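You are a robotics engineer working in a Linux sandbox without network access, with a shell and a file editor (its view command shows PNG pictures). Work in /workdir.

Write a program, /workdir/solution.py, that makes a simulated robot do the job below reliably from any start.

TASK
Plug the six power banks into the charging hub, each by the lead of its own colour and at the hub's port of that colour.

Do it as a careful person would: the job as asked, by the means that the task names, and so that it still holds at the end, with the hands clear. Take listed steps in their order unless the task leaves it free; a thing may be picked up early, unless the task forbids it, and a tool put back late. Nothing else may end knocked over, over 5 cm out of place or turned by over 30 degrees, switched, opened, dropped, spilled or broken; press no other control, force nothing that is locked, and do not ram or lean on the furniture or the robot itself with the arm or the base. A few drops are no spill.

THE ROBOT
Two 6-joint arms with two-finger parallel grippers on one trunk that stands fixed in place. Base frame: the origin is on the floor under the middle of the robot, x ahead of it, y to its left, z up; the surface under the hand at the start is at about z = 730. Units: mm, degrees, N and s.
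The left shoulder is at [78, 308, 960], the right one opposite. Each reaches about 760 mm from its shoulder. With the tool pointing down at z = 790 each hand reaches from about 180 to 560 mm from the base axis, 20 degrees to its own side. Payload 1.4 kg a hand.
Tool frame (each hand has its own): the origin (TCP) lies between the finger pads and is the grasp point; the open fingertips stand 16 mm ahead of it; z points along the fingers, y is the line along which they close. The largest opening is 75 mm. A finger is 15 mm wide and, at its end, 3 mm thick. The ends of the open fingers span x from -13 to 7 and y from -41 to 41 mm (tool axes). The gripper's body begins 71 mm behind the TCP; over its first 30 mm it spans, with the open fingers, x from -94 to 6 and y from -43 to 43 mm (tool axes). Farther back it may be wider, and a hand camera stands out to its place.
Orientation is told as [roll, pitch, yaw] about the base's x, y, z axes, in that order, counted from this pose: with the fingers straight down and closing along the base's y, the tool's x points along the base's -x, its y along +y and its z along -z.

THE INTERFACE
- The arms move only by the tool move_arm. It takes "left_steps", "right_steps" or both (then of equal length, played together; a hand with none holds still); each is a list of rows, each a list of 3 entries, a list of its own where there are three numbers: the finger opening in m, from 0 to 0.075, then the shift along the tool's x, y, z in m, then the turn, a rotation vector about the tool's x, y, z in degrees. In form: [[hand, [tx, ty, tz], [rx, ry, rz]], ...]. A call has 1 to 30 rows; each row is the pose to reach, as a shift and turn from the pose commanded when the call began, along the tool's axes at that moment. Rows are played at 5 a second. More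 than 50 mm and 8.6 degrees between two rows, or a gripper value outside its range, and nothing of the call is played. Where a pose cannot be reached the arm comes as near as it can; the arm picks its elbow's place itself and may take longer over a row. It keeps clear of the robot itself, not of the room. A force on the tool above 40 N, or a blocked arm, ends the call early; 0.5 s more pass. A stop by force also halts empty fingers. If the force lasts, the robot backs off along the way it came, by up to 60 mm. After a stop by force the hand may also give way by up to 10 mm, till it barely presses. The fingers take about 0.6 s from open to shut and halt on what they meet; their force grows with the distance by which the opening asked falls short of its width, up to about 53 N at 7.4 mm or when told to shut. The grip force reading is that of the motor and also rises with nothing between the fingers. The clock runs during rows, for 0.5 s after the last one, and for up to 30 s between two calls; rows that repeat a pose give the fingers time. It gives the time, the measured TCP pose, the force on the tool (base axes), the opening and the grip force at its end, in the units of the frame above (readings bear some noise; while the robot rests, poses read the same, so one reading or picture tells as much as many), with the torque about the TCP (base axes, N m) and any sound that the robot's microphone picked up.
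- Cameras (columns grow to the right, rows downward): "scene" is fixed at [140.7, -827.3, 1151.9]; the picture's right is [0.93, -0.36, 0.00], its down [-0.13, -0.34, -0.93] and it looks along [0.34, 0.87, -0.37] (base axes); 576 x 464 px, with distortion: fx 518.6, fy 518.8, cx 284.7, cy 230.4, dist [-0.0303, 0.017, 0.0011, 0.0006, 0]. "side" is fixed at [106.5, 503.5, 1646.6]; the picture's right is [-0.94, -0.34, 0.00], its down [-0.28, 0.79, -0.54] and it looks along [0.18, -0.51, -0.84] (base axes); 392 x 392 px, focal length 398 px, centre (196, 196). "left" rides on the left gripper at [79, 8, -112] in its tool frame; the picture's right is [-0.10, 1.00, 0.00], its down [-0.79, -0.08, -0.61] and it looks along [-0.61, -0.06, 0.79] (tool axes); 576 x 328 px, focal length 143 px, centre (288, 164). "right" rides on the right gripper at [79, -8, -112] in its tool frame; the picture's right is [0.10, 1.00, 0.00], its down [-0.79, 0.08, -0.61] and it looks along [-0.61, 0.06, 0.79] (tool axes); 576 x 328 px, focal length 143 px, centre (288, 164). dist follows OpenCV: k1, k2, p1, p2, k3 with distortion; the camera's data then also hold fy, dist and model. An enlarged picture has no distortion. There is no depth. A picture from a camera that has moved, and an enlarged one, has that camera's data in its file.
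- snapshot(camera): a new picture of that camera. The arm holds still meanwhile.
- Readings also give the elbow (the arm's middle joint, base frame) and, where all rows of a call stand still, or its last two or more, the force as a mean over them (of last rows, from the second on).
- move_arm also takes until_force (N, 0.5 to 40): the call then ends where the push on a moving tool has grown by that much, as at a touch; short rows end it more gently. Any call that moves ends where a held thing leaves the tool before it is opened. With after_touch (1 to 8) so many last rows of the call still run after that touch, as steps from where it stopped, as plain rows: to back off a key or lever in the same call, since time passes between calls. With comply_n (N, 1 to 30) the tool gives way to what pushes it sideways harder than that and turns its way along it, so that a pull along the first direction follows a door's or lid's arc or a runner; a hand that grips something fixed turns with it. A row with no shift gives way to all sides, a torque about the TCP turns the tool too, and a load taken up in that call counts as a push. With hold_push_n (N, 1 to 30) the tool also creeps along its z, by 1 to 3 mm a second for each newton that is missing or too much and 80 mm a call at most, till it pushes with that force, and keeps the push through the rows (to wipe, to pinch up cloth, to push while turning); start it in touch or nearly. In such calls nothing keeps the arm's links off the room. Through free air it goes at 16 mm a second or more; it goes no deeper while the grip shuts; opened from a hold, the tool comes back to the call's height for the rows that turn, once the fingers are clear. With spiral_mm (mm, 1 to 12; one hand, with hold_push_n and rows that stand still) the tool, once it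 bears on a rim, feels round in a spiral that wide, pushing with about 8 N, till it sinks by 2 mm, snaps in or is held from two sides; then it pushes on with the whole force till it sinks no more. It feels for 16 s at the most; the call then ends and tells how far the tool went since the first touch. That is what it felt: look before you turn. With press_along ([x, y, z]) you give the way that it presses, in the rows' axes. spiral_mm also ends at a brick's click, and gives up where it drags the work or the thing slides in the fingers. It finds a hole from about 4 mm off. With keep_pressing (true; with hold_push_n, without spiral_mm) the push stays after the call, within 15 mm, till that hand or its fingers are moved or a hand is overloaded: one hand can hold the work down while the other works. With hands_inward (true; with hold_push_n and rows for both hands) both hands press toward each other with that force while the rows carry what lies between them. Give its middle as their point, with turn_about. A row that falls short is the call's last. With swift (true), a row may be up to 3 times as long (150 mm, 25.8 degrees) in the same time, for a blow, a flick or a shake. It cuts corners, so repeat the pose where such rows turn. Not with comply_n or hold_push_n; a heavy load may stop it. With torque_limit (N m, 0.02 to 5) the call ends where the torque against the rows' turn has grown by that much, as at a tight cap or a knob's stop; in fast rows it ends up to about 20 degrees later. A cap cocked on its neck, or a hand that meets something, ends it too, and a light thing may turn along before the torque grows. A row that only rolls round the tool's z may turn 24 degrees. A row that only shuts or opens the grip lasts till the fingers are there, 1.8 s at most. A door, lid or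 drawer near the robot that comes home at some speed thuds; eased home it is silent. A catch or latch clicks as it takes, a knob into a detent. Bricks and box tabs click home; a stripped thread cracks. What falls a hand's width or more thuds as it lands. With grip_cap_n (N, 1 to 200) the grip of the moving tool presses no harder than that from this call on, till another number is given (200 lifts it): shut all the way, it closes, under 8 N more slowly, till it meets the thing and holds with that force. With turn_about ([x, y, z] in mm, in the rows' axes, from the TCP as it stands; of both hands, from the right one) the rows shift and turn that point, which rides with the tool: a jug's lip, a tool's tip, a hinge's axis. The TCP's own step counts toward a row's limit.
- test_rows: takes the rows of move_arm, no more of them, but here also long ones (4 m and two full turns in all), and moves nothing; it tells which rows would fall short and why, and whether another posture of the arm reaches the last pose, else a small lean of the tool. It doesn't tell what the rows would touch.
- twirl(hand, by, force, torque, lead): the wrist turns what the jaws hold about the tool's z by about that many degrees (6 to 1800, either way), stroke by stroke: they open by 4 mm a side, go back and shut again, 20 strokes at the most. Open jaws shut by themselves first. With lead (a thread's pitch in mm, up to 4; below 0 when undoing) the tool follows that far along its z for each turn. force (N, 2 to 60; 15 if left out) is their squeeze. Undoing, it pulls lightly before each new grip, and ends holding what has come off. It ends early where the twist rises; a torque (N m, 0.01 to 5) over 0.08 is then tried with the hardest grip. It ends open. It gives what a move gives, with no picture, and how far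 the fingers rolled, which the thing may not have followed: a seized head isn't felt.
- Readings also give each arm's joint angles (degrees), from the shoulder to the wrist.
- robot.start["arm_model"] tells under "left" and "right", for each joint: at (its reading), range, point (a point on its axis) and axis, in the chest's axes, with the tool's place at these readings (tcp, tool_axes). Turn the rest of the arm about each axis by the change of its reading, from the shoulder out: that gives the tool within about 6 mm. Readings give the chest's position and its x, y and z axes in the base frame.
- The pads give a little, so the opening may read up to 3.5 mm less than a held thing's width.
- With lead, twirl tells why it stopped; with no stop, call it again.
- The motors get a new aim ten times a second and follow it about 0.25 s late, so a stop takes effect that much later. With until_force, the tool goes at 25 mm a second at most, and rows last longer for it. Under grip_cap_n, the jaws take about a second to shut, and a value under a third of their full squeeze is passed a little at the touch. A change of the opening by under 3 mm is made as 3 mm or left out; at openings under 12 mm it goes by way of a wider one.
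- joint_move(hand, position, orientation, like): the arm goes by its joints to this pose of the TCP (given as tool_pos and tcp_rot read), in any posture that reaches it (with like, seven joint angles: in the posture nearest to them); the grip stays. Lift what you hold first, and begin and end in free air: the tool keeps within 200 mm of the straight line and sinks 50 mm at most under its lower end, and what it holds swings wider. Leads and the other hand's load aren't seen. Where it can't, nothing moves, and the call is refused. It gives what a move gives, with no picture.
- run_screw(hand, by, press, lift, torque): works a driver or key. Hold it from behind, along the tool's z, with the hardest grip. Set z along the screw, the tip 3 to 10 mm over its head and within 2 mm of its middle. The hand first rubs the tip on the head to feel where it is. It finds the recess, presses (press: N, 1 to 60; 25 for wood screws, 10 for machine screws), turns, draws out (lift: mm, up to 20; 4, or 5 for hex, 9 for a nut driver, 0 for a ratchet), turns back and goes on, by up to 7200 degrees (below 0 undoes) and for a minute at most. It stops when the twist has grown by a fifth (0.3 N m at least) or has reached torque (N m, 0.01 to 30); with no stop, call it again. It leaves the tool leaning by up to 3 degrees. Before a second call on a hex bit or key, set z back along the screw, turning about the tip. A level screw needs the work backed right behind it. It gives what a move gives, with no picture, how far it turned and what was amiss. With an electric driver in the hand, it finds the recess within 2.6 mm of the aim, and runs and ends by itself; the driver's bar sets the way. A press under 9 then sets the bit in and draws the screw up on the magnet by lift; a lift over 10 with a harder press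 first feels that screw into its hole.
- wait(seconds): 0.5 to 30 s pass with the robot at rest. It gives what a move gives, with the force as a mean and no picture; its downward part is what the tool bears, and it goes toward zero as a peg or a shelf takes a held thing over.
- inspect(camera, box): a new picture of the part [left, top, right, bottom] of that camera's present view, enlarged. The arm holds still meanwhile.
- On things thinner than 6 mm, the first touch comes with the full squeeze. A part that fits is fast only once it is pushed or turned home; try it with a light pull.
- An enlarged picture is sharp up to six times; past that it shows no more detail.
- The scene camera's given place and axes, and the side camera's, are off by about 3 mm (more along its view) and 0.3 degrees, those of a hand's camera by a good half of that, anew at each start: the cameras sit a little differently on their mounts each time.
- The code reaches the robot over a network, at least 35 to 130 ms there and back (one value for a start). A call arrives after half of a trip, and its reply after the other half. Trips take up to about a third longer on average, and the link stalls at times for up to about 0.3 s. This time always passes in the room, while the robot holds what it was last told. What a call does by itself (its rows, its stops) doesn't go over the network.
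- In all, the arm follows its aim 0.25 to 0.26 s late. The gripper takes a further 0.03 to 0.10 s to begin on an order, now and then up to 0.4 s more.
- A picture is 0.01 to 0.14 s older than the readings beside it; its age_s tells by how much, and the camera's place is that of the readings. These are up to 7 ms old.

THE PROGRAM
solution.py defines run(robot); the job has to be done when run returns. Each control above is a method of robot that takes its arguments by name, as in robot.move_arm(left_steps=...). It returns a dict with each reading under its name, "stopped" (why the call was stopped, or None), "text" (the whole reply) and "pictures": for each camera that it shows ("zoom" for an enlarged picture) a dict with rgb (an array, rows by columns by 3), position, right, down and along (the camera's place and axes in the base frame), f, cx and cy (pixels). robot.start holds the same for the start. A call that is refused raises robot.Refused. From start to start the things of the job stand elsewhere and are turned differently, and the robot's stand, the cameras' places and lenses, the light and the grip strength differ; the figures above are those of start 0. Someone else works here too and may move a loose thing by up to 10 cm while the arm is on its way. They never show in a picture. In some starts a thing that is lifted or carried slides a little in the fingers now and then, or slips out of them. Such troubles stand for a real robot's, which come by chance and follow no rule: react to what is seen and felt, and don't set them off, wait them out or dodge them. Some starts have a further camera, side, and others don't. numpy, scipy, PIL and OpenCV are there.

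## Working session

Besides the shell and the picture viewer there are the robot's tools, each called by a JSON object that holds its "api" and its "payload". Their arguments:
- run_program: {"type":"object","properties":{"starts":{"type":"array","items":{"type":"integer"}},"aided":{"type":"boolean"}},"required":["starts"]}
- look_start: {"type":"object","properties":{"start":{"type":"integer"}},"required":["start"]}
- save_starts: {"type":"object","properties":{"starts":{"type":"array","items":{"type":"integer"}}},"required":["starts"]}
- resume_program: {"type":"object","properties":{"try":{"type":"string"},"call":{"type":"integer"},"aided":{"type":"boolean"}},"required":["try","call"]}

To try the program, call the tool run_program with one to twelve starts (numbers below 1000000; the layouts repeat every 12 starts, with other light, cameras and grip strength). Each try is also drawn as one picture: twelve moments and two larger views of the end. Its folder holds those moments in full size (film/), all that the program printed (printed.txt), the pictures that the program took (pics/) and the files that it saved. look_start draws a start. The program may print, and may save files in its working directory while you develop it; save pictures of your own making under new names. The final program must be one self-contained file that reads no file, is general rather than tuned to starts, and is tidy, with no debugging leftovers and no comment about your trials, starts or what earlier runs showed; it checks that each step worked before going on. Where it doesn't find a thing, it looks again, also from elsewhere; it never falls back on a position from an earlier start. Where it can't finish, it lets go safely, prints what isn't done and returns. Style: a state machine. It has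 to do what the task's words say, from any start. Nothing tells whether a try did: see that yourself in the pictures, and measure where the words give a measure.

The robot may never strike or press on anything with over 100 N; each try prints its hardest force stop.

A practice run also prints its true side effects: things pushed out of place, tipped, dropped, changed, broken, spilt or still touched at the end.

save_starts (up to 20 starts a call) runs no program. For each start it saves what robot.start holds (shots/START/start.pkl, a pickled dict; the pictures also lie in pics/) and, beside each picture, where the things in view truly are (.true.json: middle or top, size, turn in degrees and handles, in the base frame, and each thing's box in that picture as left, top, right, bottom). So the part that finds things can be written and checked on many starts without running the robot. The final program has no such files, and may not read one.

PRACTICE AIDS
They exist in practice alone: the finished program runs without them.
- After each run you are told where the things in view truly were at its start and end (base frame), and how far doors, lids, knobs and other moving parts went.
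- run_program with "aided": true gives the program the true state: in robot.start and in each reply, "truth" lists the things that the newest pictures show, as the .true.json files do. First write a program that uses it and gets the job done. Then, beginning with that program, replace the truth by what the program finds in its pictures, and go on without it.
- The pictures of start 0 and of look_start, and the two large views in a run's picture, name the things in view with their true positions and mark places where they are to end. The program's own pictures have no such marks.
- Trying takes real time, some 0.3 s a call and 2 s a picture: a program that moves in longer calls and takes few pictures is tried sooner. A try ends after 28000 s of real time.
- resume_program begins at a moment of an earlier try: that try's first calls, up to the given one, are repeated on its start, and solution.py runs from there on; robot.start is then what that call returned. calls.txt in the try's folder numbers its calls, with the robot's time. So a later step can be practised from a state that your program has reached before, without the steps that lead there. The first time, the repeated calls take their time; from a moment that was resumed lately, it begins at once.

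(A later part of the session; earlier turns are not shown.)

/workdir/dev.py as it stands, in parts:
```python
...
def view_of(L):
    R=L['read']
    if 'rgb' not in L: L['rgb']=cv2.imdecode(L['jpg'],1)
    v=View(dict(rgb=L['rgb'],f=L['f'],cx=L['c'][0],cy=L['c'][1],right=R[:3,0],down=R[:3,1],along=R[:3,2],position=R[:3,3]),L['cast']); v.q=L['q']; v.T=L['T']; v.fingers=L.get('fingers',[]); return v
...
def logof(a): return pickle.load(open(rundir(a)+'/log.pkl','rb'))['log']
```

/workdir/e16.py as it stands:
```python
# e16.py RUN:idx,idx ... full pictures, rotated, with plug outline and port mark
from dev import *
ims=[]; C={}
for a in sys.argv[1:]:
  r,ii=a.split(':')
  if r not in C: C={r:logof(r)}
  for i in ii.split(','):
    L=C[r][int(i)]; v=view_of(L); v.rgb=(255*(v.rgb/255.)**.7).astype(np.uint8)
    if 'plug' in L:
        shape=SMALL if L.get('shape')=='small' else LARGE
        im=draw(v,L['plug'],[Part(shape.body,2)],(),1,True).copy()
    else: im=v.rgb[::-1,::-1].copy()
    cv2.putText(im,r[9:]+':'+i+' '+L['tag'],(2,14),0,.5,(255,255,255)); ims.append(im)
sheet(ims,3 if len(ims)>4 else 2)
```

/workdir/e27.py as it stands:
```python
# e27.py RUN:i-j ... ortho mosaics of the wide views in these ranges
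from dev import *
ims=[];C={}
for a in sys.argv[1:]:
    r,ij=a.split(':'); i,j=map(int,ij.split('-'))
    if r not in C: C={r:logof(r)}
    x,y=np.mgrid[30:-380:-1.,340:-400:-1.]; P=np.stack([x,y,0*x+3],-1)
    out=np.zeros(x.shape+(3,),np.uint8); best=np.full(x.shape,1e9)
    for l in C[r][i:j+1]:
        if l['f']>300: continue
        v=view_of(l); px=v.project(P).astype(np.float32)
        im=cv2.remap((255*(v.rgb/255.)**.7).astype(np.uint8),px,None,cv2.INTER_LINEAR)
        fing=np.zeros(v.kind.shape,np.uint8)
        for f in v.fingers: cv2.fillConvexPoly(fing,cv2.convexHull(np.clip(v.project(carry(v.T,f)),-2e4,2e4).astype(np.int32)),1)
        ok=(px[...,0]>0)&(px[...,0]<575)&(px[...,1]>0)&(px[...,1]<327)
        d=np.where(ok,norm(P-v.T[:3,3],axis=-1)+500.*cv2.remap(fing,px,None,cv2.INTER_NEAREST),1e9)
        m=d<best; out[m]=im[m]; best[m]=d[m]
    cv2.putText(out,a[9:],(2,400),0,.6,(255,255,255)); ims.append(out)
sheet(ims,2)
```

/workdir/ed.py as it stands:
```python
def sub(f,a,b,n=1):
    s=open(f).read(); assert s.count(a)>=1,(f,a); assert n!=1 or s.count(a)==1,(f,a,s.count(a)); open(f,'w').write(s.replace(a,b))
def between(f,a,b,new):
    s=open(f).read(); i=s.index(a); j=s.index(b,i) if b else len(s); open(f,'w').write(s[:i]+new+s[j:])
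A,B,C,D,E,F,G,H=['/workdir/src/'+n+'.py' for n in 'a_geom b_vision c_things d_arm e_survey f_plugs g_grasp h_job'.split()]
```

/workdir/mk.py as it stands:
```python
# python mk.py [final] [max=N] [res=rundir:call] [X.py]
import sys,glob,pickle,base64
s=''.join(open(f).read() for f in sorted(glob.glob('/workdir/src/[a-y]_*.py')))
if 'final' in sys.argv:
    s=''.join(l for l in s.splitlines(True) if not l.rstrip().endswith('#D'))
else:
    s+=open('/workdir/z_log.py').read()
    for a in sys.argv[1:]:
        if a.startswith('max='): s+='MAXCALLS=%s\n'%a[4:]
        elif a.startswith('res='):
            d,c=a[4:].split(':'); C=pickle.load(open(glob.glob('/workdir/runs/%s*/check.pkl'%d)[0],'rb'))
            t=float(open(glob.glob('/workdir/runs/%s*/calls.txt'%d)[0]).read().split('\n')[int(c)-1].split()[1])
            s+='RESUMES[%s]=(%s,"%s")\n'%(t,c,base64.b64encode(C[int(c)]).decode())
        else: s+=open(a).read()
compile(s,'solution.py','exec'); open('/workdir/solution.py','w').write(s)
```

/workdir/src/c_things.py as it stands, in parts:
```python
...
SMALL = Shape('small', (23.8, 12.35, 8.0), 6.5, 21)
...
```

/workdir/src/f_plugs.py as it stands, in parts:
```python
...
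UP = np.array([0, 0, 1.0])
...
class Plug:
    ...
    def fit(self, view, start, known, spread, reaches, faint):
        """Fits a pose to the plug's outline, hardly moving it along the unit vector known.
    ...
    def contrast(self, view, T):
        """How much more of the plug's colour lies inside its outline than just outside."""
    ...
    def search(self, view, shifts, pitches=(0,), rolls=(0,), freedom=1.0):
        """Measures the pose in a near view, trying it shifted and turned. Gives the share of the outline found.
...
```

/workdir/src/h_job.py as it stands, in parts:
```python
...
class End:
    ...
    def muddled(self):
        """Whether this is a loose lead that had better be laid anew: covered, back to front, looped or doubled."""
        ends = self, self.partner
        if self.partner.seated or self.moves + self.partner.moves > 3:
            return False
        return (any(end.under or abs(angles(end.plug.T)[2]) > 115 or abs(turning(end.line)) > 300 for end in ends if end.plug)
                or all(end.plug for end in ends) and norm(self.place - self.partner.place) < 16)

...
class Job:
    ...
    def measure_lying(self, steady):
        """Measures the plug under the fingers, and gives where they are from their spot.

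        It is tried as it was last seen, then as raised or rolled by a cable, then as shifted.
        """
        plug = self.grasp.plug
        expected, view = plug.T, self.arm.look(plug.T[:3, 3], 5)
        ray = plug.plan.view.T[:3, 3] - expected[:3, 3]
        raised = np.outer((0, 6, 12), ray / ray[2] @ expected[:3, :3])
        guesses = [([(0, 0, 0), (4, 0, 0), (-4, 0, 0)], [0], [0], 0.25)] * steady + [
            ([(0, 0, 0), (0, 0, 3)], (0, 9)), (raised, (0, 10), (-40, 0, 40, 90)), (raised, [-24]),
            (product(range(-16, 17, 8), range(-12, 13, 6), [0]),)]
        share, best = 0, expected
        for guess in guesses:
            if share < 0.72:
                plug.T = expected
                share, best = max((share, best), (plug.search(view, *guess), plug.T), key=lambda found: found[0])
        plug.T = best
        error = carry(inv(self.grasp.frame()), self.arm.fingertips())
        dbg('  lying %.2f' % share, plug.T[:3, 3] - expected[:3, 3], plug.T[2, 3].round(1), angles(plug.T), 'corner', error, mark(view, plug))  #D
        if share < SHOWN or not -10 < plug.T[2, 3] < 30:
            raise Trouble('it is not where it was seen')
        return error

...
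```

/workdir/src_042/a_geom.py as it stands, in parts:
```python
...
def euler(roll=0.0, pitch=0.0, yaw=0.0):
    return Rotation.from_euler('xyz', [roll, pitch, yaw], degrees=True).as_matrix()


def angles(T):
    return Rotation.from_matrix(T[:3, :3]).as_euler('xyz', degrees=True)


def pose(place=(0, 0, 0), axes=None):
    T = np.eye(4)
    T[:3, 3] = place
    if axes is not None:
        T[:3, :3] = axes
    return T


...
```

{"api": "resume_program", "payload": {"try": "042_start39", "call": 544}}

```text
start 39: the program ran to its end; ended at 1042 s after 227 calls; force stops 1, the hardest at 40 N; side effects: none; picture: runs/045_start39/film.png
truly, at the start (base frame, mm): orange lead middle [291.0, 216.0, 732.0]; orange large plug middle [412.0, 243.0, 734.0], turned -67.0 degrees; orange small plug middle [394.0, 284.0, 734.0], turned -67.0 degrees; red lead middle [358.0, 222.0, 734.0]; red large plug middle [483.0, 196.0, 734.0], turned -129.0 degrees; red small plug middle [455.0, 162.0, 734.0], turned -129.0 degrees; blue lead middle [380.0, 39.0, 732.0]; blue large plug middle [504.0, 32.0, 734.0], turned -83.0 degrees; blue small plug middle [498.0, 76.0, 734.0], turned -83.0 degrees; yellow lead middle [373.0, -64.0, 732.0]; yellow large plug middle [486.0, -12.0, 734.0], turned -75.0 degrees; yellow small plug middle [497.0, -54.0, 734.0], turned -75.0 degrees; purple lead middle [313.0, -164.0, 734.0]; purple large plug middle [440.0, -161.0, 735.0], turned -77.0 degrees; purple small plug middle [422.0, -107.0, 734.0], turned -81.0 degrees; green lead middle [353.0, -189.0, 733.0]
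truly, at the end (base frame, mm): orange lead middle [409.0, -152.0, 747.0]; orange large plug middle [517.0, -90.0, 764.0], turned -90.0 degrees; orange small plug middle [517.0, -219.0, 764.0], turned -91.0 degrees; red lead middle [434.0, 142.0, 749.0]; red large plug middle [517.0, 18.0, 764.0], turned -90.0 degrees; red small plug middle [517.0, 265.0, 764.0], turned -89.0 degrees; blue lead middle [423.0, -57.0, 746.0]; blue large plug middle [517.0, 54.0, 764.0], turned -90.0 degrees; blue small plug middle [518.0, -175.0, 764.0], turned -90.0 degrees; yellow lead middle [424.0, 61.0, 745.0]; yellow large plug middle [518.0, -54.0, 764.0], turned -90.0 degrees; yellow small plug middle [518.0, 175.0, 764.0], turned -90.0 degrees; purple lead middle [434.0, -140.0, 747.0]; purple large plug middle [518.0, -18.0, 764.0], turned -90.0 degrees; purple small plug middle [518.0, -264.0, 764.0], turned -92.0 degrees; green lead middle [408.0, 154.0, 747.0]
green small plug: it is not where it was seen
All six banks are plugged into the hub.
```

{"api": "resume_program", "payload": {"try": "042_start26", "call": 582}}

```text
start 26: the program ran to its end; ended at 1014 s after 231 calls; force stops 0; side effects: loan green small is still touched; picture: runs/046_start26/film.png
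truly, at the start (base frame, mm): orange lead middle [251.0, 190.0, 732.0]; orange large plug middle [371.0, 160.0, 734.0], turned -93.0 degrees; orange small plug middle [374.0, 204.0, 734.0], turned -93.0 degrees; red lead middle [350.0, 86.0, 732.0]; red large plug middle [458.0, 147.0, 734.0], turned -71.0 degrees; red small plug middle [473.0, 106.0, 734.0], turned -71.0 degrees; blue lead middle [317.0, -45.0, 733.0]; blue large plug middle [438.0, -20.0, 735.0], turned -63.0 degrees; blue small plug middle [422.0, 23.0, 735.0], turned -70.0 degrees; yellow lead middle [381.0, -15.0, 733.0]; yellow large plug middle [504.0, 2.0, 734.0], turned -91.0 degrees; yellow small plug middle [502.0, -42.0, 734.0], turned -91.0 degrees; purple lead middle [287.0, -131.0, 733.0]; purple large plug middle [387.0, -205.0, 734.0], turned -119.0 degrees; purple small plug middle [405.0, -165.0, 734.0], turned -116.0 degrees; green lead middle [308.0, -302.0, 732.0]
truly, at the end (base frame, mm): orange lead middle [246.0, 188.0, 732.0]; orange large plug middle [371.0, 160.0, 734.0], turned -93.0 degrees; orange small plug middle [358.0, 179.0, 734.0], turned -114.0 degrees; red lead middle [433.0, 92.0, 746.0]; red large plug middle [518.0, -32.0, 764.0], turned -90.0 degrees; red small plug middle [517.0, 215.0, 764.0], turned -90.0 degrees; blue lead middle [407.0, -26.0, 744.0]; blue large plug middle [517.0, 4.0, 764.0], turned 90.0 degrees; blue small plug middle [446.0, -149.0, 740.0], turned -16.0 degrees; yellow lead middle [417.0, 17.0, 748.0]; yellow large plug middle [518.0, -104.0, 764.0], turned 90.0 degrees; yellow small plug middle [516.0, 124.0, 764.0], turned 92.0 degrees; purple lead middle [435.0, -190.0, 745.0]; purple large plug middle [518.0, -68.0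, 764.0], turned -90.0 degrees; purple small plug middle [517.0, -315.0, 764.0], turned -90.0 degrees; green lead middle [396.0, 94.0, 747.0]
yellow large plug: it is not where it was seen
```

```bash
cd /workdir && python e20.py 045_start39 | cut -c1-200; python e20.py 046_start26 | cut -c1-200
```

```text
== 45_start39

@544 gS trace HOIST R src(-113,-105) at(-275,-273) to(-290,-180) c4.8 h222 y79>59#1 p2.9
@562 gL (-174,14,53) t1.40#5 L firm ly2x0.91#8 g14.6 go2 !snap F22>8.8
@595 gS (-135,-5,39) t1.50#18 L firm co1.3 sn22 ly2x0.44#21 T:it is not where it was seen 
@610 gS (-131,-5,-21) t1.44#24 L firm sn21 ly2x0.76#27 g11.2 go1 !snap F21>6.5
@642 oL (-120,245,22) t1.41#36 L firm co1.0 ly3x0.91#40 g14.6 go1 !snap F22>8.2
@674 oS (-135,249,75) t1.37#49 L firm drop ly2x0.86#54 g11.2
@698 oS (-191,194,76) t1.36#57 R firm ly2x0.81#60 g11.2 go2 !snap F21>7.2
review pS0.5 oS-0.7 bS0.3 oL-0.4 yL-1.0 pL0.1 rL-0.4 bL-0.7 gL0.3 yS0.3 gS0.5 rS0.3
> finish  @769 1039s
real 340s cpu 23s calls 771 sim 1042
== 46_start26

@582 yL lost#1 T:it is not where it was seen 
ybog
@603 yS (-98,-29,-15) t0.91#10 hook0
@606 yS trace HOIST L src(-98,-29) at(-296,44) to(-310,280) c7.4 h198 y-120>-59#12 p3.0
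@624 yS (-176,175,-44) t1.41#16 L firm sw20 co6.0 ly6x0.77#23 g11.2 go1 !snap F21>6.3
@665 yL (-189,103,-92) t1.50#32 L firm co1.0 ly2x0.82#35 g14.8 go1 !snap F22>8.6
gbo
@709 gL (-98,-244,-6) t1.28#50 R firm co1.6 sn10 ly2x0.88#53 g14.8 go4 !snap F22>9.0
@747 gS (-102,-262,-67) t1.43#65 R firm drop ly2x0.89#70 g11.2
@771 gS (-180,-171,-71) t1.41#73 L firm ly2x0.83#76 g11.2 go5 F21>0.9
MAXCALLS
real 393s cpu 28s calls 813 sim 1014
```

```bash
cd /workdir && python e16.py 042_start26:117,122,138,422,451,543,552,558 045_start39:21
```

```text
(no output)
```

View /workdir/v/m.png

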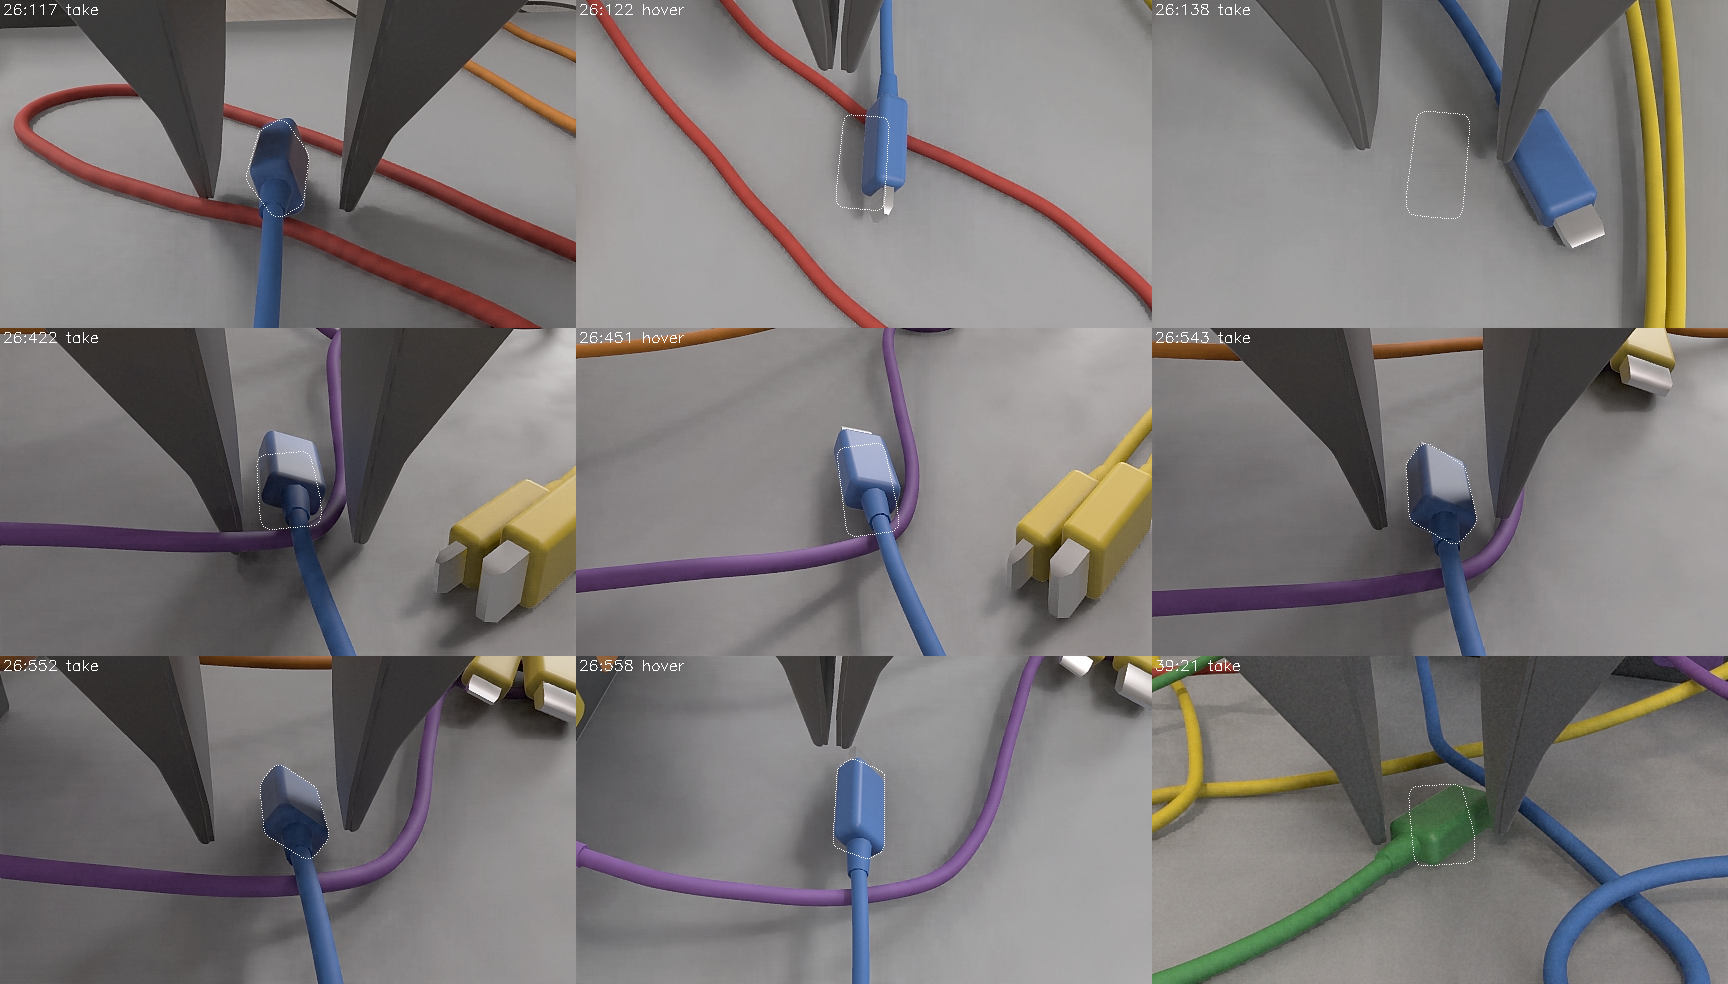

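```bash
cd /workdir && cat > e53.py <<'E'
from dev import *
L=logof('042_start26'); ims=[]
for i in (117,122,422,451,148):
    l=L[i]; v=view_of(l); plug=Plug(4,SMALL,l['plug']); expected=l['plug']
    ray=v.T[:3,3]-expected[:3,3]
    for name,g in (('p25',([(0,0,0),(0,0,4),(0,0,8)],(25,))),('p25r',([(0,0,0),(0,0,4),(0,0,8)],(25,),(-35,0,35))),('r',([(0,y,4) for y in (-6,0,6)],(10,),(-60,60,90)))):
        plug.T=expected; s=plug.search(v,*g); print(i,name,'%.2f'%s,(plug.T-expected)[:3,3].round(1),angles(plug.T).round())
E
python e53.py
```

```text
117 p25 0.31 [0. 0. 0.] [ 53.  -2. 156.]
117 p25r 0.31 [0. 0. 0.] [ 53.  -2. 156.]
117 r 0.34 [0. 0. 0.] [ 53.  -2. 156.]
122 p25 0.07 [0. 0. 0.] [ -0.  -0. 158.]
122 p25r 0.33 [0. 0. 0.] [ -0.  -0. 158.]
122 r 0.67 [ 2.1 -6.6  1.4] [ 62.  10. 159.]
422 p25 0.23 [0. 0. 0.] [ -1.  12. -91.]
422 p25r 0.39 [0. 0. 0.] [ -1.  12. -91.]
422 r 0.37 [0. 0. 0.] [ -1.  12. -91.]
451 p25 0.49 [0.6 1.9 8.2] [ -1.  16. -92.]
451 p25r 0.56 [0.7 4.7 9.6] [ 33.  12. -93.]
451 r 0.37 [0. 0. 0.] [ -2.   0. -94.]
148 p25 0.69 [-0.5 -0.2 -0.1] [  41.    4. -160.]
148 p25r 0.69 [-0.5 -0.2 -0.1] [  41.    4. -160.]
148 r 0.67 [ 1.6  0.8 -2.8] [ -18.    5. -160.]
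```

```bash
cd /workdir && cat > e53.py <<'E'
from dev import *
L=logof('042_start26'); ims=[]
for i in (117,422,451):
    l=L[i]; v=view_of(l); plug=Plug(4,SMALL,l['plug']); expected=l['plug']
    res=[]
    for sh,p,r in product(product((-8,0,8,16),(-4,0,4),(0,6,12)),(0,15,30),(-30,0,30,60)):
        T,s=plug.fit(v,expected@pose(sh,euler(r,p)),0*UP,[4,4,4,2,5,3],(4,2.5,1.5,.8,.5),faint=.09)
        res.append((s+plug.contrast(v,T),s,T,sh,p,r))
    res.sort(key=lambda e:-e[0])
    for e in res[:3]: print(i,'%.2f %.2f'%e[:2],(inv(expected)@e[2])[:3,3].round(1),e[2][2,3].round(),angles(e[2]).round(),e[3:])
    print(expected[2,3],angles(expected).round())
E
python e53.py
```

```text
117 1.05 0.44 [-0.8  1.2  0.2] 10.0 [ 83.  -2. 157.] ((0, 0, 0), 0, 30)
117 1.05 0.37 [-12.9   5.1   4.8] 15.0 [ 82.   4. 158.] ((-8, 4, 6), 15, 30)
117 1.03 0.36 [-9.5  3.8  3.2] 14.0 [ 83.  -2. 157.] ((-8, 0, 6), 0, 30)
8.905381540170954 [ 53.  -2. 156.]
422 1.18 0.67 [ 1.9 -0.9  3. ] 10.0 [ 28.   9. -91.] ((0, -4, 6), 0, 30)
422 1.17 0.67 [ 1.9 -0.9  3. ] 10.0 [ 28.   9. -91.] ((0, 0, 6), 0, 30)
422 1.17 0.67 [ 3.  -0.9  2.5] 10.0 [ 28.   8. -91.] ((0, -4, 0), 0, 30)
7.650958849576101 [ -1.  12. -91.]
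451 1.21 0.74 [-4.6  0.1  9.8] 14.0 [ 28.   9. -92.] ((-8, 4, 12), 0, 30)
451 1.17 0.70 [-4.1  0.1  9.4] 14.0 [ 28.   9. -92.] ((-8, -4, 12), 0, 30)
451 1.16 0.70 [-3.1  0.1  8.5] 13.0 [ 28.   9. -93.] ((0, 4, 6), 15, 30)
4.073746526145913 [ -2.   0. -94.]
```

```bash
cd /workdir && cat > ed46.py <<'E'
from ed import *
between(H,"        guesses = [([(0, 0, 0), (4","        plug.T = best","""        guesses = [([(0, 0, 0), (4, 0, 0), (-4, 0, 0)], [0], [0], 0.25)] * steady + [
            ([(0, 0, 0), (0, 0, 3)], (0, 9)), (raised, (0, 10), (-40, 0, 40, 90)), (raised, (-24, 24)),
            (product(range(-16, 17, 8), range(-12, 13, 6), [0]),), (product((-6, 0, 6), (-5, 0, 5), (5, 11)), [8], (-65, -30, 30, 65))]
        share, best = 0, expected
        for guess in guesses:
            if share < (0.55 if guess is guesses[-1] else 0.72):
                plug.T = expected
                share, best = max((share, best), (plug.search(view, *guess), plug.T), key=lambda found: found[0])
""")
sub(H,"It is tried as it was last seen, then as raised or rolled by a cable, then as shifted.","It is tried as it was last seen, then as raised or rolled by a cable, then as shifted, and at last as all of that.")
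E
python ed46.py && python dry.py | tail -1 && python mk.py max=1700
```

```text
{'scan': 15, 'choose': 14, 'study': 10, 'T: it is not where it was seen': 1, 'recover': 10, 'trace': 11, 'pinch': 10, 'T: its cable is not where it w': 6, 'hover': 2, 'descend': 2, 'take': 2, 'lift': 2, 'pull': 4, 'T: its cable slipped out of th': 3, 'shift': 1}
```

{"api": "run_program", "payload": {"starts": [41,42,43,44,45,46]}}

```text
start 41: the program ran to its end; ended at 802 s after 649 calls; force stops 0; side effects: none; picture: runs/047_start41/film.png
truly, at the start (base frame, mm): orange lead middle [239.0, 294.0, 732.0]; orange large plug middle [361.0, 270.0, 734.0], turned -91.0 degrees; orange small plug middle [361.0, 314.0, 734.0], turned -91.0 degrees; red lead middle [288.0, 166.0, 732.0]; red large plug middle [396.0, 227.0, 734.0], turned -71.0 degrees; red small plug middle [410.0, 186.0, 734.0], turned -71.0 degrees; blue lead middle [368.0, 87.0, 732.0]; blue large plug middle [489.0, 60.0, 734.0], turned -92.0 degrees; blue small plug middle [491.0, 104.0, 734.0], turned -92.0 degrees; yellow lead middle [326.0, 16.0, 732.0]; yellow large plug middle [450.0, 6.0, 734.0], turned -105.0 degrees; yellow small plug middle [439.0, -36.0, 734.0], turned -105.0 degrees; purple lead middle [344.0, -177.0, 734.0]; purple large plug middle [460.0, -136.0, 734.0], turned -64.0 degrees; purple small plug middle [440.0, -97.0, 734.0], turned -62.0 degrees; green lead middle [270.0, -218.0, 732.0]
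truly, at the end (base frame, mm): orange lead middle [409.0, -104.0, 748.0]; orange large plug middle [517.0, -40.0, 764.0], turned -89.0 degrees; orange small plug middle [518.0, -170.0, 764.0], turned -90.0 degrees; red lead middle [431.0, 190.0, 747.0]; red large plug middle [517.0, 68.0, 764.0], turned -90.0 degrees; red small plug middle [517.0, 314.0, 764.0], turned -88.0 degrees; blue lead middle [428.0, -12.0, 747.0]; blue large plug middle [517.0, 104.0, 764.0], turned -90.0 degrees; blue small plug middle [517.0, -125.0, 764.0], turned -90.0 degrees; yellow lead middle [428.0, 111.0, 745.0]; yellow large plug middle [517.0, -4.0, 764.0], turned -91.0 degrees; yellow small plug middle [518.0, 224.0, 764.0], turned -89.0 degrees; purple lead middle [434.0, -91.0, 747.0]; purple large plug middle [517.0, 32.0, 764.0], turned -90.0 degrees; purple small plug middle [516.0, -215.0, 764.0], turned -90.0 degrees; green lead middle [408.0, 201.0, 746.0]
All six banks are plugged into the hub.

start 42: the program ran to its end; ended at 899 s after 713 calls; force stops 0; side effects: none; picture: runs/047_start42/film.png
truly, at the start (base frame, mm): orange lead middle [274.0, 305.0, 732.0]; orange large plug middle [394.0, 335.0, 734.0], turned -66.0 degrees; orange small plug middle [376.0, 375.0, 734.0], turned -66.0 degrees; red lead middle [256.0, 165.0, 732.0]; red large plug middle [378.0, 193.0, 734.0], turned -87.0 degrees; red small plug middle [379.0, 149.0, 734.0], turned -87.0 degrees; blue lead middle [373.0, 150.0, 732.0]; blue large plug middle [497.0, 136.0, 734.0], turned -86.0 degrees; blue small plug middle [493.0, 180.0, 734.0], turned -86.0 degrees; yellow lead middle [290.0, 56.0, 732.0]; yellow large plug middle [413.0, 75.0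, 734.0], turned -91.0 degrees; yellow small plug middle [412.0, 31.0, 734.0], turned -91.0 degrees; purple lead middle [305.0, -83.0, 732.0]; purple large plug middle [424.0, -51.0, 734.0], turned -64.0 degrees; purple small plug middle [405.0, -11.0, 734.0], turned -64.0 degrees; green lead middle [329.0, -182.0, 732.0]
truly, at the end (base frame, mm): orange lead middle [409.0, -53.0, 747.0]; orange large plug middle [517.0, 10.0, 764.0], turned -90.0 degrees; orange small plug middle [517.0, -119.0, 764.0], turned -91.0 degrees; red lead middle [433.0, 242.0, 746.0]; red large plug middle [518.0, 118.0, 764.0], turned -90.0 degrees; red small plug middle [516.0, 365.0, 764.0], turned -89.0 degrees; blue lead middle [423.0, 41.0, 746.0]; blue large plug middle [517.0, 154.0, 764.0], turned -90.0 degrees; blue small plug middle [517.0, -75.0, 764.0], turned -90.0 degrees; yellow lead middle [429.0, 161.0, 746.0]; yellow large plug middle [518.0, 46.0, 764.0], turned -90.0 degrees; yellow small plug middle [518.0, 275.0, 764.0], turned -89.0 degrees; purple lead middle [432.0, -45.0, 748.0]; purple large plug middle [517.0, 82.0, 764.0], turned -90.0 degrees; purple small plug middle [517.0, -164.0, 764.0], turned -92.0 degrees; green lead middle [407.0, 251.0, 746.0]
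yellow large plug: the fingers shut to 0 mm on it
All six banks are plugged into the hub.

start 43: the program ran to its end; ended at 1148 s after 865 calls; force stops 0; side effects: none; picture: runs/047_start43/film.png
truly, at the start (base frame, mm): orange lead middle [286.0, 275.0, 732.0]; orange large plug middle [408.0, 255.0, 734.0], turned -89.0 degrees; orange small plug middle [407.0, 299.0, 734.0], turned -89.0 degrees; red lead middle [263.0, 188.0, 734.0]; red large plug middle [387.0, 220.0, 734.0], turned -87.0 degrees; red small plug middle [382.0, 174.0, 735.0], turned -86.0 degrees; blue lead middle [318.0, 160.0, 733.0]; blue large plug middle [419.0, 86.0, 734.0], turned -116.0 degrees; blue small plug middle [437.0, 126.0, 734.0], turned -116.0 degrees; yellow lead middle [365.0, 31.0, 732.0]; yellow large plug middle [486.0, 3.0, 734.0], turned -113.0 degrees; yellow small plug middle [468.0, -37.0, 734.0], turned -113.0 degrees; purple lead middle [340.0, -87.0, 732.0]; purple large plug middle [454.0, -135.0, 734.0], turned -102.0 degrees; purple small plug middle [464.0, -92.0, 734.0], turned -103.0 degrees; green lead middle [257.0, -192.0, 732.0]
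truly, at the end (base frame, mm): orange lead middle [413.0, -88.0, 746.0]; orange large plug middle [517.0, -40.0, 764.0], turned -90.0 degrees; orange small plug middle [518.0, -169.0, 764.0], turned -91.0 degrees; red lead middle [434.0, 192.0, 747.0]; red large plug middle [517.0, 68.0, 764.0], turned -90.0 degrees; red small plug middle [517.0, 314.0, 764.0], turned -89.0 degrees; blue lead middle [428.0, -10.0, 745.0]; blue large plug middle [517.0, 104.0, 764.0], turned -90.0 degrees; blue small plug middle [517.0, -124.0, 764.0], turned -92.0 degrees; yellow lead middle [428.0, 111.0, 747.0]; yellow large plug middle [517.0, -4.0, 764.0], turned -90.0 degrees; yellow small plug middle [517.0, 225.0, 764.0], turned -89.0 degrees; purple lead middle [432.0, -92.0, 751.0]; purple large plug middle [517.0, 32.0, 764.0], turned -90.0 degrees; purple small plug middle [517.0, -214.0, 764.0], turned -92.0 degrees; green lead middle [407.0, 201.0, 747.0]
purple large plug: the fingers shut to 22 mm on it
purple large plug: the fingers shut to 0 mm on its cable
green large plug: the fingers shut to 0 mm on its cable
green large plug: the fingers shut to 0 mm on its cable
All six banks are plugged into the hub.

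start 44: the program ran to its end; ended at 1084 s after 800 calls; force stops 0; side effects: none; picture: runs/047_start44/film.png
truly, at the start (base frame, mm): orange lead middle [267.0, 190.0, 732.0]; orange large plug middle [383.0, 232.0, 734.0], turned -60.0 degrees; orange small plug middle [361.0, 270.0, 734.0], turned -60.0 degrees; red lead middle [359.0, 219.0, 734.0]; red large plug middle [481.0, 232.0, 734.0], turned -95.0 degrees; red small plug middle [477.0, 189.0, 734.0], turned -95.0 degrees; blue lead middle [324.0, 7.0, 732.0]; blue large plug middle [441.0, 48.0, 734.0], turned -61.0 degrees; blue small plug middle [419.0, 86.0, 734.0], turned -61.0 degrees; yellow lead middle [303.0, -101.0, 732.0]; yellow large plug middle [416.0, -48.0, 734.0], turned -75.0 degrees; yellow small plug middle [427.0, -91.0, 734.0], turned -75.0 degrees; purple lead middle [378.0, -66.0, 733.0]; purple large plug middle [498.0, -87.0, 734.0], turned -88.0 degrees; purple small plug middle [496.0, -44.0, 734.0], turned -88.0 degrees; green lead middle [351.0, -176.0, 732.0]
truly, at the end (base frame, mm): orange lead middle [409.0, -153.0, 747.0]; orange large plug middle [517.0, -90.0, 764.0], turned -89.0 degrees; orange small plug middle [518.0, -220.0, 764.0], turned -90.0 degrees; red lead middle [437.0, 141.0, 747.0]; red large plug middle [517.0, 19.0, 764.0], turned -91.0 degrees; red small plug middle [517.0, 264.0, 764.0], turned -87.0 degrees; blue lead middle [429.0, -61.0, 745.0]; blue large plug middle [517.0, 54.0, 764.0], turned -90.0 degrees; blue small plug middle [518.0, -174.0, 764.0], turned -91.0 degrees; yellow lead middle [410.0, 60.0, 749.0]; yellow large plug middle [518.0, -54.0, 764.0], turned 90.0 degrees; yellow small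 plug middle [517.0, 175.0, 764.0], turned 91.0 degrees; purple lead middle [440.0, -142.0, 748.0]; purple large plug middle [517.0, -18.0, 764.0], turned -89.0 degrees; purple small plug middle [517.0, -265.0, 764.0], turned -90.0 degrees; green lead middle [408.0, 151.0, 746.0]
yellow small plug: the left arm was stopped: stopped in row 18 (left hand): the held thing left the tool; the commanded pose is now the measured one
All six banks are plugged into the hub.

start 45: the program ran to its end; ended at 1532 s after 1097 calls; force stops 1, the hardest at 40 N; side effects: none; picture: runs/047_start45/film.png
truly, at the start (base frame, mm): orange lead middle [255.0, 303.0, 732.0]; orange large plug middle [369.0, 255.0, 734.0], turned -102.0 degrees; orange small plug middle [378.0, 298.0, 734.0], turned -103.0 degrees; red lead middle [255.0, 134.0, 733.0]; red large plug middle [382.0, 147.0, 734.0], turned -96.0 degrees; red small plug middle [371.0, 90.0, 734.0], turned -95.0 degrees; blue lead middle [357.0, 88.0, 732.0]; blue large plug middle [481.0, 95.0, 734.0], turned -77.0 degrees; blue small plug middle [470.0, 138.0, 734.0], turned -78.0 degrees; yellow lead middle [316.0, -43.0, 734.0]; yellow large plug middle [410.0, 26.0, 735.0], turned -65.0 degrees; yellow small plug middle [432.0, 8.0, 735.0], turned -61.0 degrees; purple lead middle [371.0, -34.0, 733.0]; purple large plug middle [473.0, -103.0, 734.0], turned -115.0 degrees; purple small plug middle [492.0, -63.0, 734.0], turned -115.0 degrees; green lead middle [248.0, -207.0, 732.0]
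truly, at the end (base frame, mm): orange lead middle [410.0, -101.0, 747.0]; orange large plug middle [517.0, -40.0, 764.0], turned -90.0 degrees; orange small plug middle [518.0, -169.0, 764.0], turned -90.0 degrees; red lead middle [433.0, 190.0, 748.0]; red large plug middle [517.0, 68.0, 764.0], turned -90.0 degrees; red small plug middle [517.0, 314.0, 764.0], turned -88.0 degrees; blue lead middle [434.0, -15.0, 748.0]; blue large plug middle [516.0, 102.0, 764.0], turned -83.0 degrees; blue small plug middle [516.0, -125.0, 764.0], turned -92.0 degrees; yellow lead middle [435.0, 113.0, 747.0]; yellow large plug middle [517.0, -4.0, 764.0], turned -90.0 degrees; yellow small plug middle [518.0, 225.0, 764.0], turned -89.0 degrees; purple lead middle [434.0, -90.0, 746.0]; purple large plug middle [517.0, 32.0, 764.0], turned -89.0 degrees; purple small plug middle [517.0, -213.0, 764.0], turned -94.0 degrees; green lead middle [408.0, 202.0, 749.0]
red small plug: the right arm was stopped: stopped in row 3 (right hand): the force on the tool passed its limit at 40 N (the readings are from after the stop); the commanded pose is now the measured one
purple small plug: it does not go into its port
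yellow large plug: it is not where it was seen
blue small plug: it is not where it was seen
blue small plug: it does not go into its port
All six banks are plugged into the hub.

start 46: the program ran to its end; ended at 1138 s after 827 calls; force stops 0; side effects: none; picture: runs/047_start46/film.png
truly, at the start (base frame, mm): orange lead middle [367.0, 261.0, 732.0]; orange large plug middle [489.0, 277.0, 734.0], turned -73.0 degrees; orange small plug middle [478.0, 320.0, 734.0], turned -72.0 degrees; red lead middle [284.0, 209.0, 733.0]; red large plug middle [402.0, 194.0, 735.0], turned -109.0 degrees; red small plug middle [398.0, 152.0, 734.0], turned -108.0 degrees; blue lead middle [354.0, 60.0, 735.0]; blue large plug middle [478.0, 73.0, 734.0], turned -75.0 degrees; blue small plug middle [464.0, 116.0, 734.0], turned -75.0 degrees; yellow lead middle [321.0, 41.0, 732.0]; yellow large plug middle [445.0, 9.0, 734.0], turned -114.0 degrees; yellow small plug middle [417.0, -33.0, 734.0], turned -109.0 degrees; purple lead middle [332.0, -36.0, 734.0]; purple large plug middle [415.0, -129.0, 734.0], turned -128.0 degrees; purple small plug middle [441.0, -94.0, 734.0], turned -128.0 degrees; green lead middle [297.0, -275.0, 733.0]
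truly, at the end (base frame, mm): orange lead middle [411.0, -98.0, 747.0]; orange large plug middle [517.0, -40.0, 764.0], turned -90.0 degrees; orange small plug middle [517.0, -170.0, 764.0], turned -91.0 degrees; red lead middle [434.0, 190.0, 745.0]; red large plug middle [517.0, 68.0, 764.0], turned -90.0 degrees; red small plug middle [517.0, 314.0, 764.0], turned -89.0 degrees; blue lead middle [428.0, -11.0, 745.0]; blue large plug middle [518.0, 104.0, 764.0], turned -90.0 degrees; blue small plug middle [518.0, -125.0, 764.0], turned -90.0 degrees; yellow lead middle [427.0, 109.0, 747.0]; yellow large plug middle [517.0, -4.0, 764.0], turned -90.0 degrees; yellow small plug middle [518.0, 225.0, 764.0], turned -90.0 degrees; purple lead middle [435.0, -92.0, 745.0]; purple large plug middle [518.0, 32.0, 764.0], turned -90.0 degrees; purple small plug middle [518.0, -215.0, 764.0], turned -91.0 degrees; green lead middle [441.0, 168.0, 755.0]
All six banks are plugged into the hub.
```

```bash
cd /workdir && python e20.py 047_start45 | cut -c1-210; python e20.py 047_start46 | cut -c1-200 | tail -14; python e20.py 047_start43 | grep "T:" | cut -c1-200;  python e20.py 047_start42 | grep "T:" | cut -c1-200; python e20.py 047_start44 | grep -B2 -A4 "T:" | cut -c1-200
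```

```text
== 47_start45

rypbog
@36 rS (-158,39,-5) t1.52#17 hook19
@39 rS trace L src(-158,39) at(-245,45) by(-39,-10) c0.1#19 p3.2
@55 rS (-196,29,-7) t1.54#23 R firm co5.0 sn22 drop !force T:the right arm was stopped: stopp
ypbrog
@90 yS trace HOIST R src(-57,-152) at(-239,-44) to(-310,-160) c2.3 h222 y-36>0#37 p2.9
pybrgo
@123 pL (-92,-127,12) t1.53#47 R firm ly6x0.85#54 g14.8 go3 F22>0.5 go3 !snap F22>9.2
@184 pS (-43,-110,-31) t1.52#73 R firm ly2x0.84#76 g11.2 go2 F21>0.3 go2 F21>0.4 go3 F21>0.8 go1 F21>1.1 T:it does not go into its port 
@269 pS (-53,-117,-39) t1.46#107 R firm ly2x0.89#110 g11.5 go4 F21>0.3 go2 F21>0.2 go2 !snap F21>7.0
ybrog
@351 yS (-136,-32,19) t1.58#142 L firm ly2x0.78#145 g11.2 go2 !snap F21>7.1
@384 yL (-168,11,29) t1.51#155 L firm co5.8 sn32 ly2x0.44#158 T:it is not where it was seen 
@399 yL (-175,12,-49) t1.37#161 L firm ly2x0.86#164 g15.1 go2 !snap F22>8.2 F22>8.2
brog
@449 bS trace HOIST R src(-92,59) at(-314,18) to(-330,40) c3.0 h230 y-8>-29#181 p3.2
@469 bL (-131,-60,-22) t1.49#185 L firm ly2x0.84#188 g14.8 go1 !snap F22>8.9
@502 bS lost#198 T:it is not where it was seen 
@511 bS lost#202
@514 bS trace R src(-24,78) at(-172,22) by(-39,-39) c-1.5#208 p3.2
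@540 bS (-56,-32,-54) t1.09#212 awk24.6
@543 bS trace
@547 bS (-56,-32,-53) t1.08#216 awk23.2
@550 bS trace L src(-56,-32) at(-228,43) by(41,154) c9.3#218 p3.2
@566 bS (-44,57,-45) t1.19#222 awk11.0
@569 bS trace L src(-44,57) at(-127,119) by(-145,0) c-0.8#224 p3.2
@585 bS (-207,126,44) t1.48#228 R firm ly2x0.86#231 g11.2 go3 F21>0.7 go1 F21>0.3 go2 F21>0.3 go1 F21>0.2 T:it does not go into its port 
@671 bS (-215,92,108) t1.54#261 R firm ly2x0.83#264 g11.2 go3 !snap F21>6.8
rgo
@721 rL (-168,218,14) t1.53#281 L firm sw40 co3.6 ly2x0.85#284 g14.8 go2 !snap F22>9.0
@755 rS (-140,180,77) t1.57#294 L firm ly2x0.92#297 g11.2 go4 !snap F21>6.9
og
@805 oL (-202,218,9) t1.62#315 L firm sw5 co2.2 ly2x0.89#318 g14.8 go2 !snap F22>8.5
@838 oS (-149,224,82) t1.60#328 hook22
@841 oS trace L src(-149,224) at(-182,68) by(-65,-113) c-1.2#330 p3.2
@857 oS (-188,90,76) t1.56#334 R firm ly2x0.86#337 g11.2 go1 F21>-0.1 go1 F21>0.5 go5 !snap F21>7.4
@924 gL (-171,-213,13) t1.51#362 R firm drop ly2x0.88#367 g14.8
@948 gL (-139,-38,46) t1.54#370 L firm ly2x0.86#373 g14.8 go2 !snap F22>9.5
@982 gS (-160,-237,-60) t1.50#383 L firm ly2x0.89#386 g11.2 go1 !snap F21>6.7
review rS-1.0 gS-0.5 yS-0.5 gL0.1 bL-1.7 rL-0.2 pL0.3 yL-0.4 oL0.3 bS-1.0 oS-2.0 pS0.5 ly2x0.89#386 g11.2 F21>5.2 F21>5.3
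review pS0.3 oS0.3 bS-1.5 oL-0.7 yL-1.2 pL0.1 rL-0.2 bL-1.7 gL0.3 yS-0.5 gS0.0 rS-0.5
> finish  @1095 1528s
real 1931s cpu 147s calls 1097 sim 1532
@504 oS trace HOIST L src(-52,270) at(-259,187) to(-310,100) c4.0 h222 y11>45#204 p3.4
@523 oL (-117,219,42) t1.49#208 L firm ly3x0.80#212 g14.8 go2 !snap F22>7.9 F22>7.9
@559 oS (-146,232,81) t1.49#223 L firm drop ly2x0.78#228 g11.3
@583 oS (-191,155,78) t1.52#231 R firm ly2x0.86#234 g11.3 go1 !snap F21>6.8
@614 gL (-132,-253,25) t1.49#243 awk0.0
@627 gL trace R src(-132,-253) at(-176,-273) by(-35,-20) c-3.3#249 p3.1
@643 gL (-171,-271,18) t1.32#253 R firm drop ly2x0.88#258 g14.8
@671 gS (-103,-289,-60) t1.48#262 R firm drop ly2x0.81#267 g11.4
@699 gS trace HOIST R src(-137,-238) at(-297,-68) to(-290,-60) c3.2 h222 y-4>-59#271 p3.2
@718 gS (-174,-263,-54) t1.54#275 L firm ly2x0.83#278 g11.3 go2 !snap F21>7.0
@753 gL (-142,-159,-86) t1.10#288 L firm sw15 co3.1 sh3 ly5x0.73#294 g14.8 go5 !snap F22>9.0
review rS0.3 gS0.3 yS0.3 gL0.6 bL0.1 rL0.1 pL0.3 yL0.1 oL-0.2 bS0.0 oS-1.0 pS0.5
> finish  @825 1134s
real 1388s cpu 119s calls 827 sim 1138
@361 pL (-92,-243,-28) t1.12#139 R firm sw15 co2.6 ly4x0.81#144 g22.1 T:the fingers shut to 22 mm on it 
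@505 pL trace HOIST R src(-102,-240) at(-303,-137) to(-290,-140) c4.4 h214 y-35>-29#195 p0.0 T:the fingers shut to 0 mm on its 
@696 gL trace HOIST R src(-187,-257) at(-294,-71) to(-290,-60) c3.0 h214 y-39>-59#263 p0.0 T:the fingers shut to 0 mm on its 
@720 gL trace HOIST R src(-177,-252) at(-297,-78) to(-290,-60) c3.3 h238 y-15>-59#267 p0.0 T:the fingers shut to 0 mm on its 
@280 yL (-121,-23,0) t1.30#113 L firm co3.1 sn32 ly2x0.73#116 g0.0 T:the fingers shut to 0 mm on it 
@437 pS (-109,-208,-59) t1.41#178 R firm ly2x0.86#181 g11.2 go1 !snap F21>7.4
yo
@481 yS trace HOIST L src(-101,-91) at(-327,-129) to(-330,-100) c3.2 h230 y-3>45#196 p0.5 !left T:the left arm was stopped: stoppe
yo
@523 yL trace HOIST R src(-279,-127) at(-110,-233) to(-270,-160) c5.0 h254 y76>59#206 p3.4
@543 yL (-144,36,61) t1.54#210 R firm ly2x0.91#213 g14.8 go1 !snap F22>8.8
@573 yS (-220,40,86) t1.57#222 R firm drop ly2x0.83#227 g11.2
```

```bash
cd /workdir && python - <<'E'
from dev import *
for r in ('047_start45','047_start46'):
    L=logof(r); print(len(L),[i for i,l in enumerate(L) if l['tag']=='review'][:1])
E
python e27.py 047_start45:176-181 047_start45:192-208 047_start45:209-222 047_start45:420-470 047_start46:240-271 047_start46:300-340;  grep -n -A75 "study purple small plug @184" runs/047_start45/out.txt | grep -v "bank\|sighted" | cut -c1-150 | sed -n 8,50p
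```

```text
442 [393]
323 [173]
72-> offer  @197 308s
73-  held 0.67 [-0.5 3.5 2.2] [1.0 2.4 5.9] gap 11.2 seat [-1.2 3.5 0.2 1.0 2.5 5.9] #78
75-  tip [-4.1 0.6 -2.4] #81 
76-  held 0.64 [-0.2 0.0 -0.3] [0.3 -1.8 -0.0] gap 11.2 seat [2.6 3.8 -1.9 1.4 0.7 5.8] #78
77-  tip [-0.2 0.9 0.7] #82 
78-  go [0.1 0.9 0.6]
79-  tip [0.3 0.8 0.8] #83 
80-  F 21
81-> offer  @213 332s
82-  held 0.69 [-0.9 0.7 0.9] [1.2 0.1 1.2] gap 11.2 seat [1.9 4.4 -1.1 2.6 0.8 7.1] #85
84-  tip [-1.2 -0.4 -0.7] #88 
85-  held 0.64 [-0.1 -0.0 -0.1] [0.5 -0.5 0.3] gap 11.2 seat [3.4 4.5 -1.9 3.1 0.2 7.4] #85
86-  tip [0.2 0.8 0.0] #89 
87-  go [0.3 0.8 -0.0]
88-  tip [0.4 0.8 -0.1] #90 
89-  F 21
90-> offer  @229 358s
91-  held 0.72 [-0.1 0.1 0.1] [0.5 -0.2 -0.5] gap 11.2 seat [3.4 4.6 -1.8 3.5 0.1 6.8] #92
93-  tip [0.2 -1.7 -1.0] #95 
94-  tip [-0.1 1.7 -0.3] #96 
95-  tip [0.7 -0.9 0.7] #97 
96-  go [0.6 -0.9 -0.1]
97-  tip [0.8 -0.8 0.3] #98 
98-  F 21
99-> offer  @247 386s
100-  held 0.69 [-1.3 -0.2 0.4] [0.0 0.3 -0.1] gap 11.2 seat [2.6 4.2 -1.6 3.5 0.4 6.8] #100
102-  tip [-0.3 0.2 -0.5] #103 
103-  go [0.4 0.1 0.0]
104-  tip [1.1 0.8 -1.4] #104 
105-  F 21
106-TROUBLE it does not go into its port 
107-> scan  @267 418s
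108-choose p pS(-54,-118,-39):-0.0
109-> study purple small plug @269 421s
110-  study [-53.1 -117.2 4.0] [0.8 0.4 -38.9] 1.46 #107
111-  grasp right firm tilt 30 play 14 sweep 0 cost -0.0 snag 0 shove 0 
112-  lying 0.88 [-0.9 0.3 0.7] 4.7 [0.5 0.9 -38.6] corner [2.9 1.0 54.3] #109
113-  err [1.8 -0.7 1.6]
114-  lying 0.89 [-0.5 1.2 -1.2] 3.5 [0.5 1.4 -38.1] corner [2.6 -1.6 0.3] #110
115-  gap 11.5 [2.7 -1.1 -0.1]
116-> offer  @282 435s
117-  held 0.78 [-0.2 3.4 0.1] [2.4 -0.8 4.2] gap 11.5 seat [-2.8 3.4 -0.2 2.4 -0.1 4.2] #112
119-  tip [-1.4 -0.4 -0.4] #115 
```

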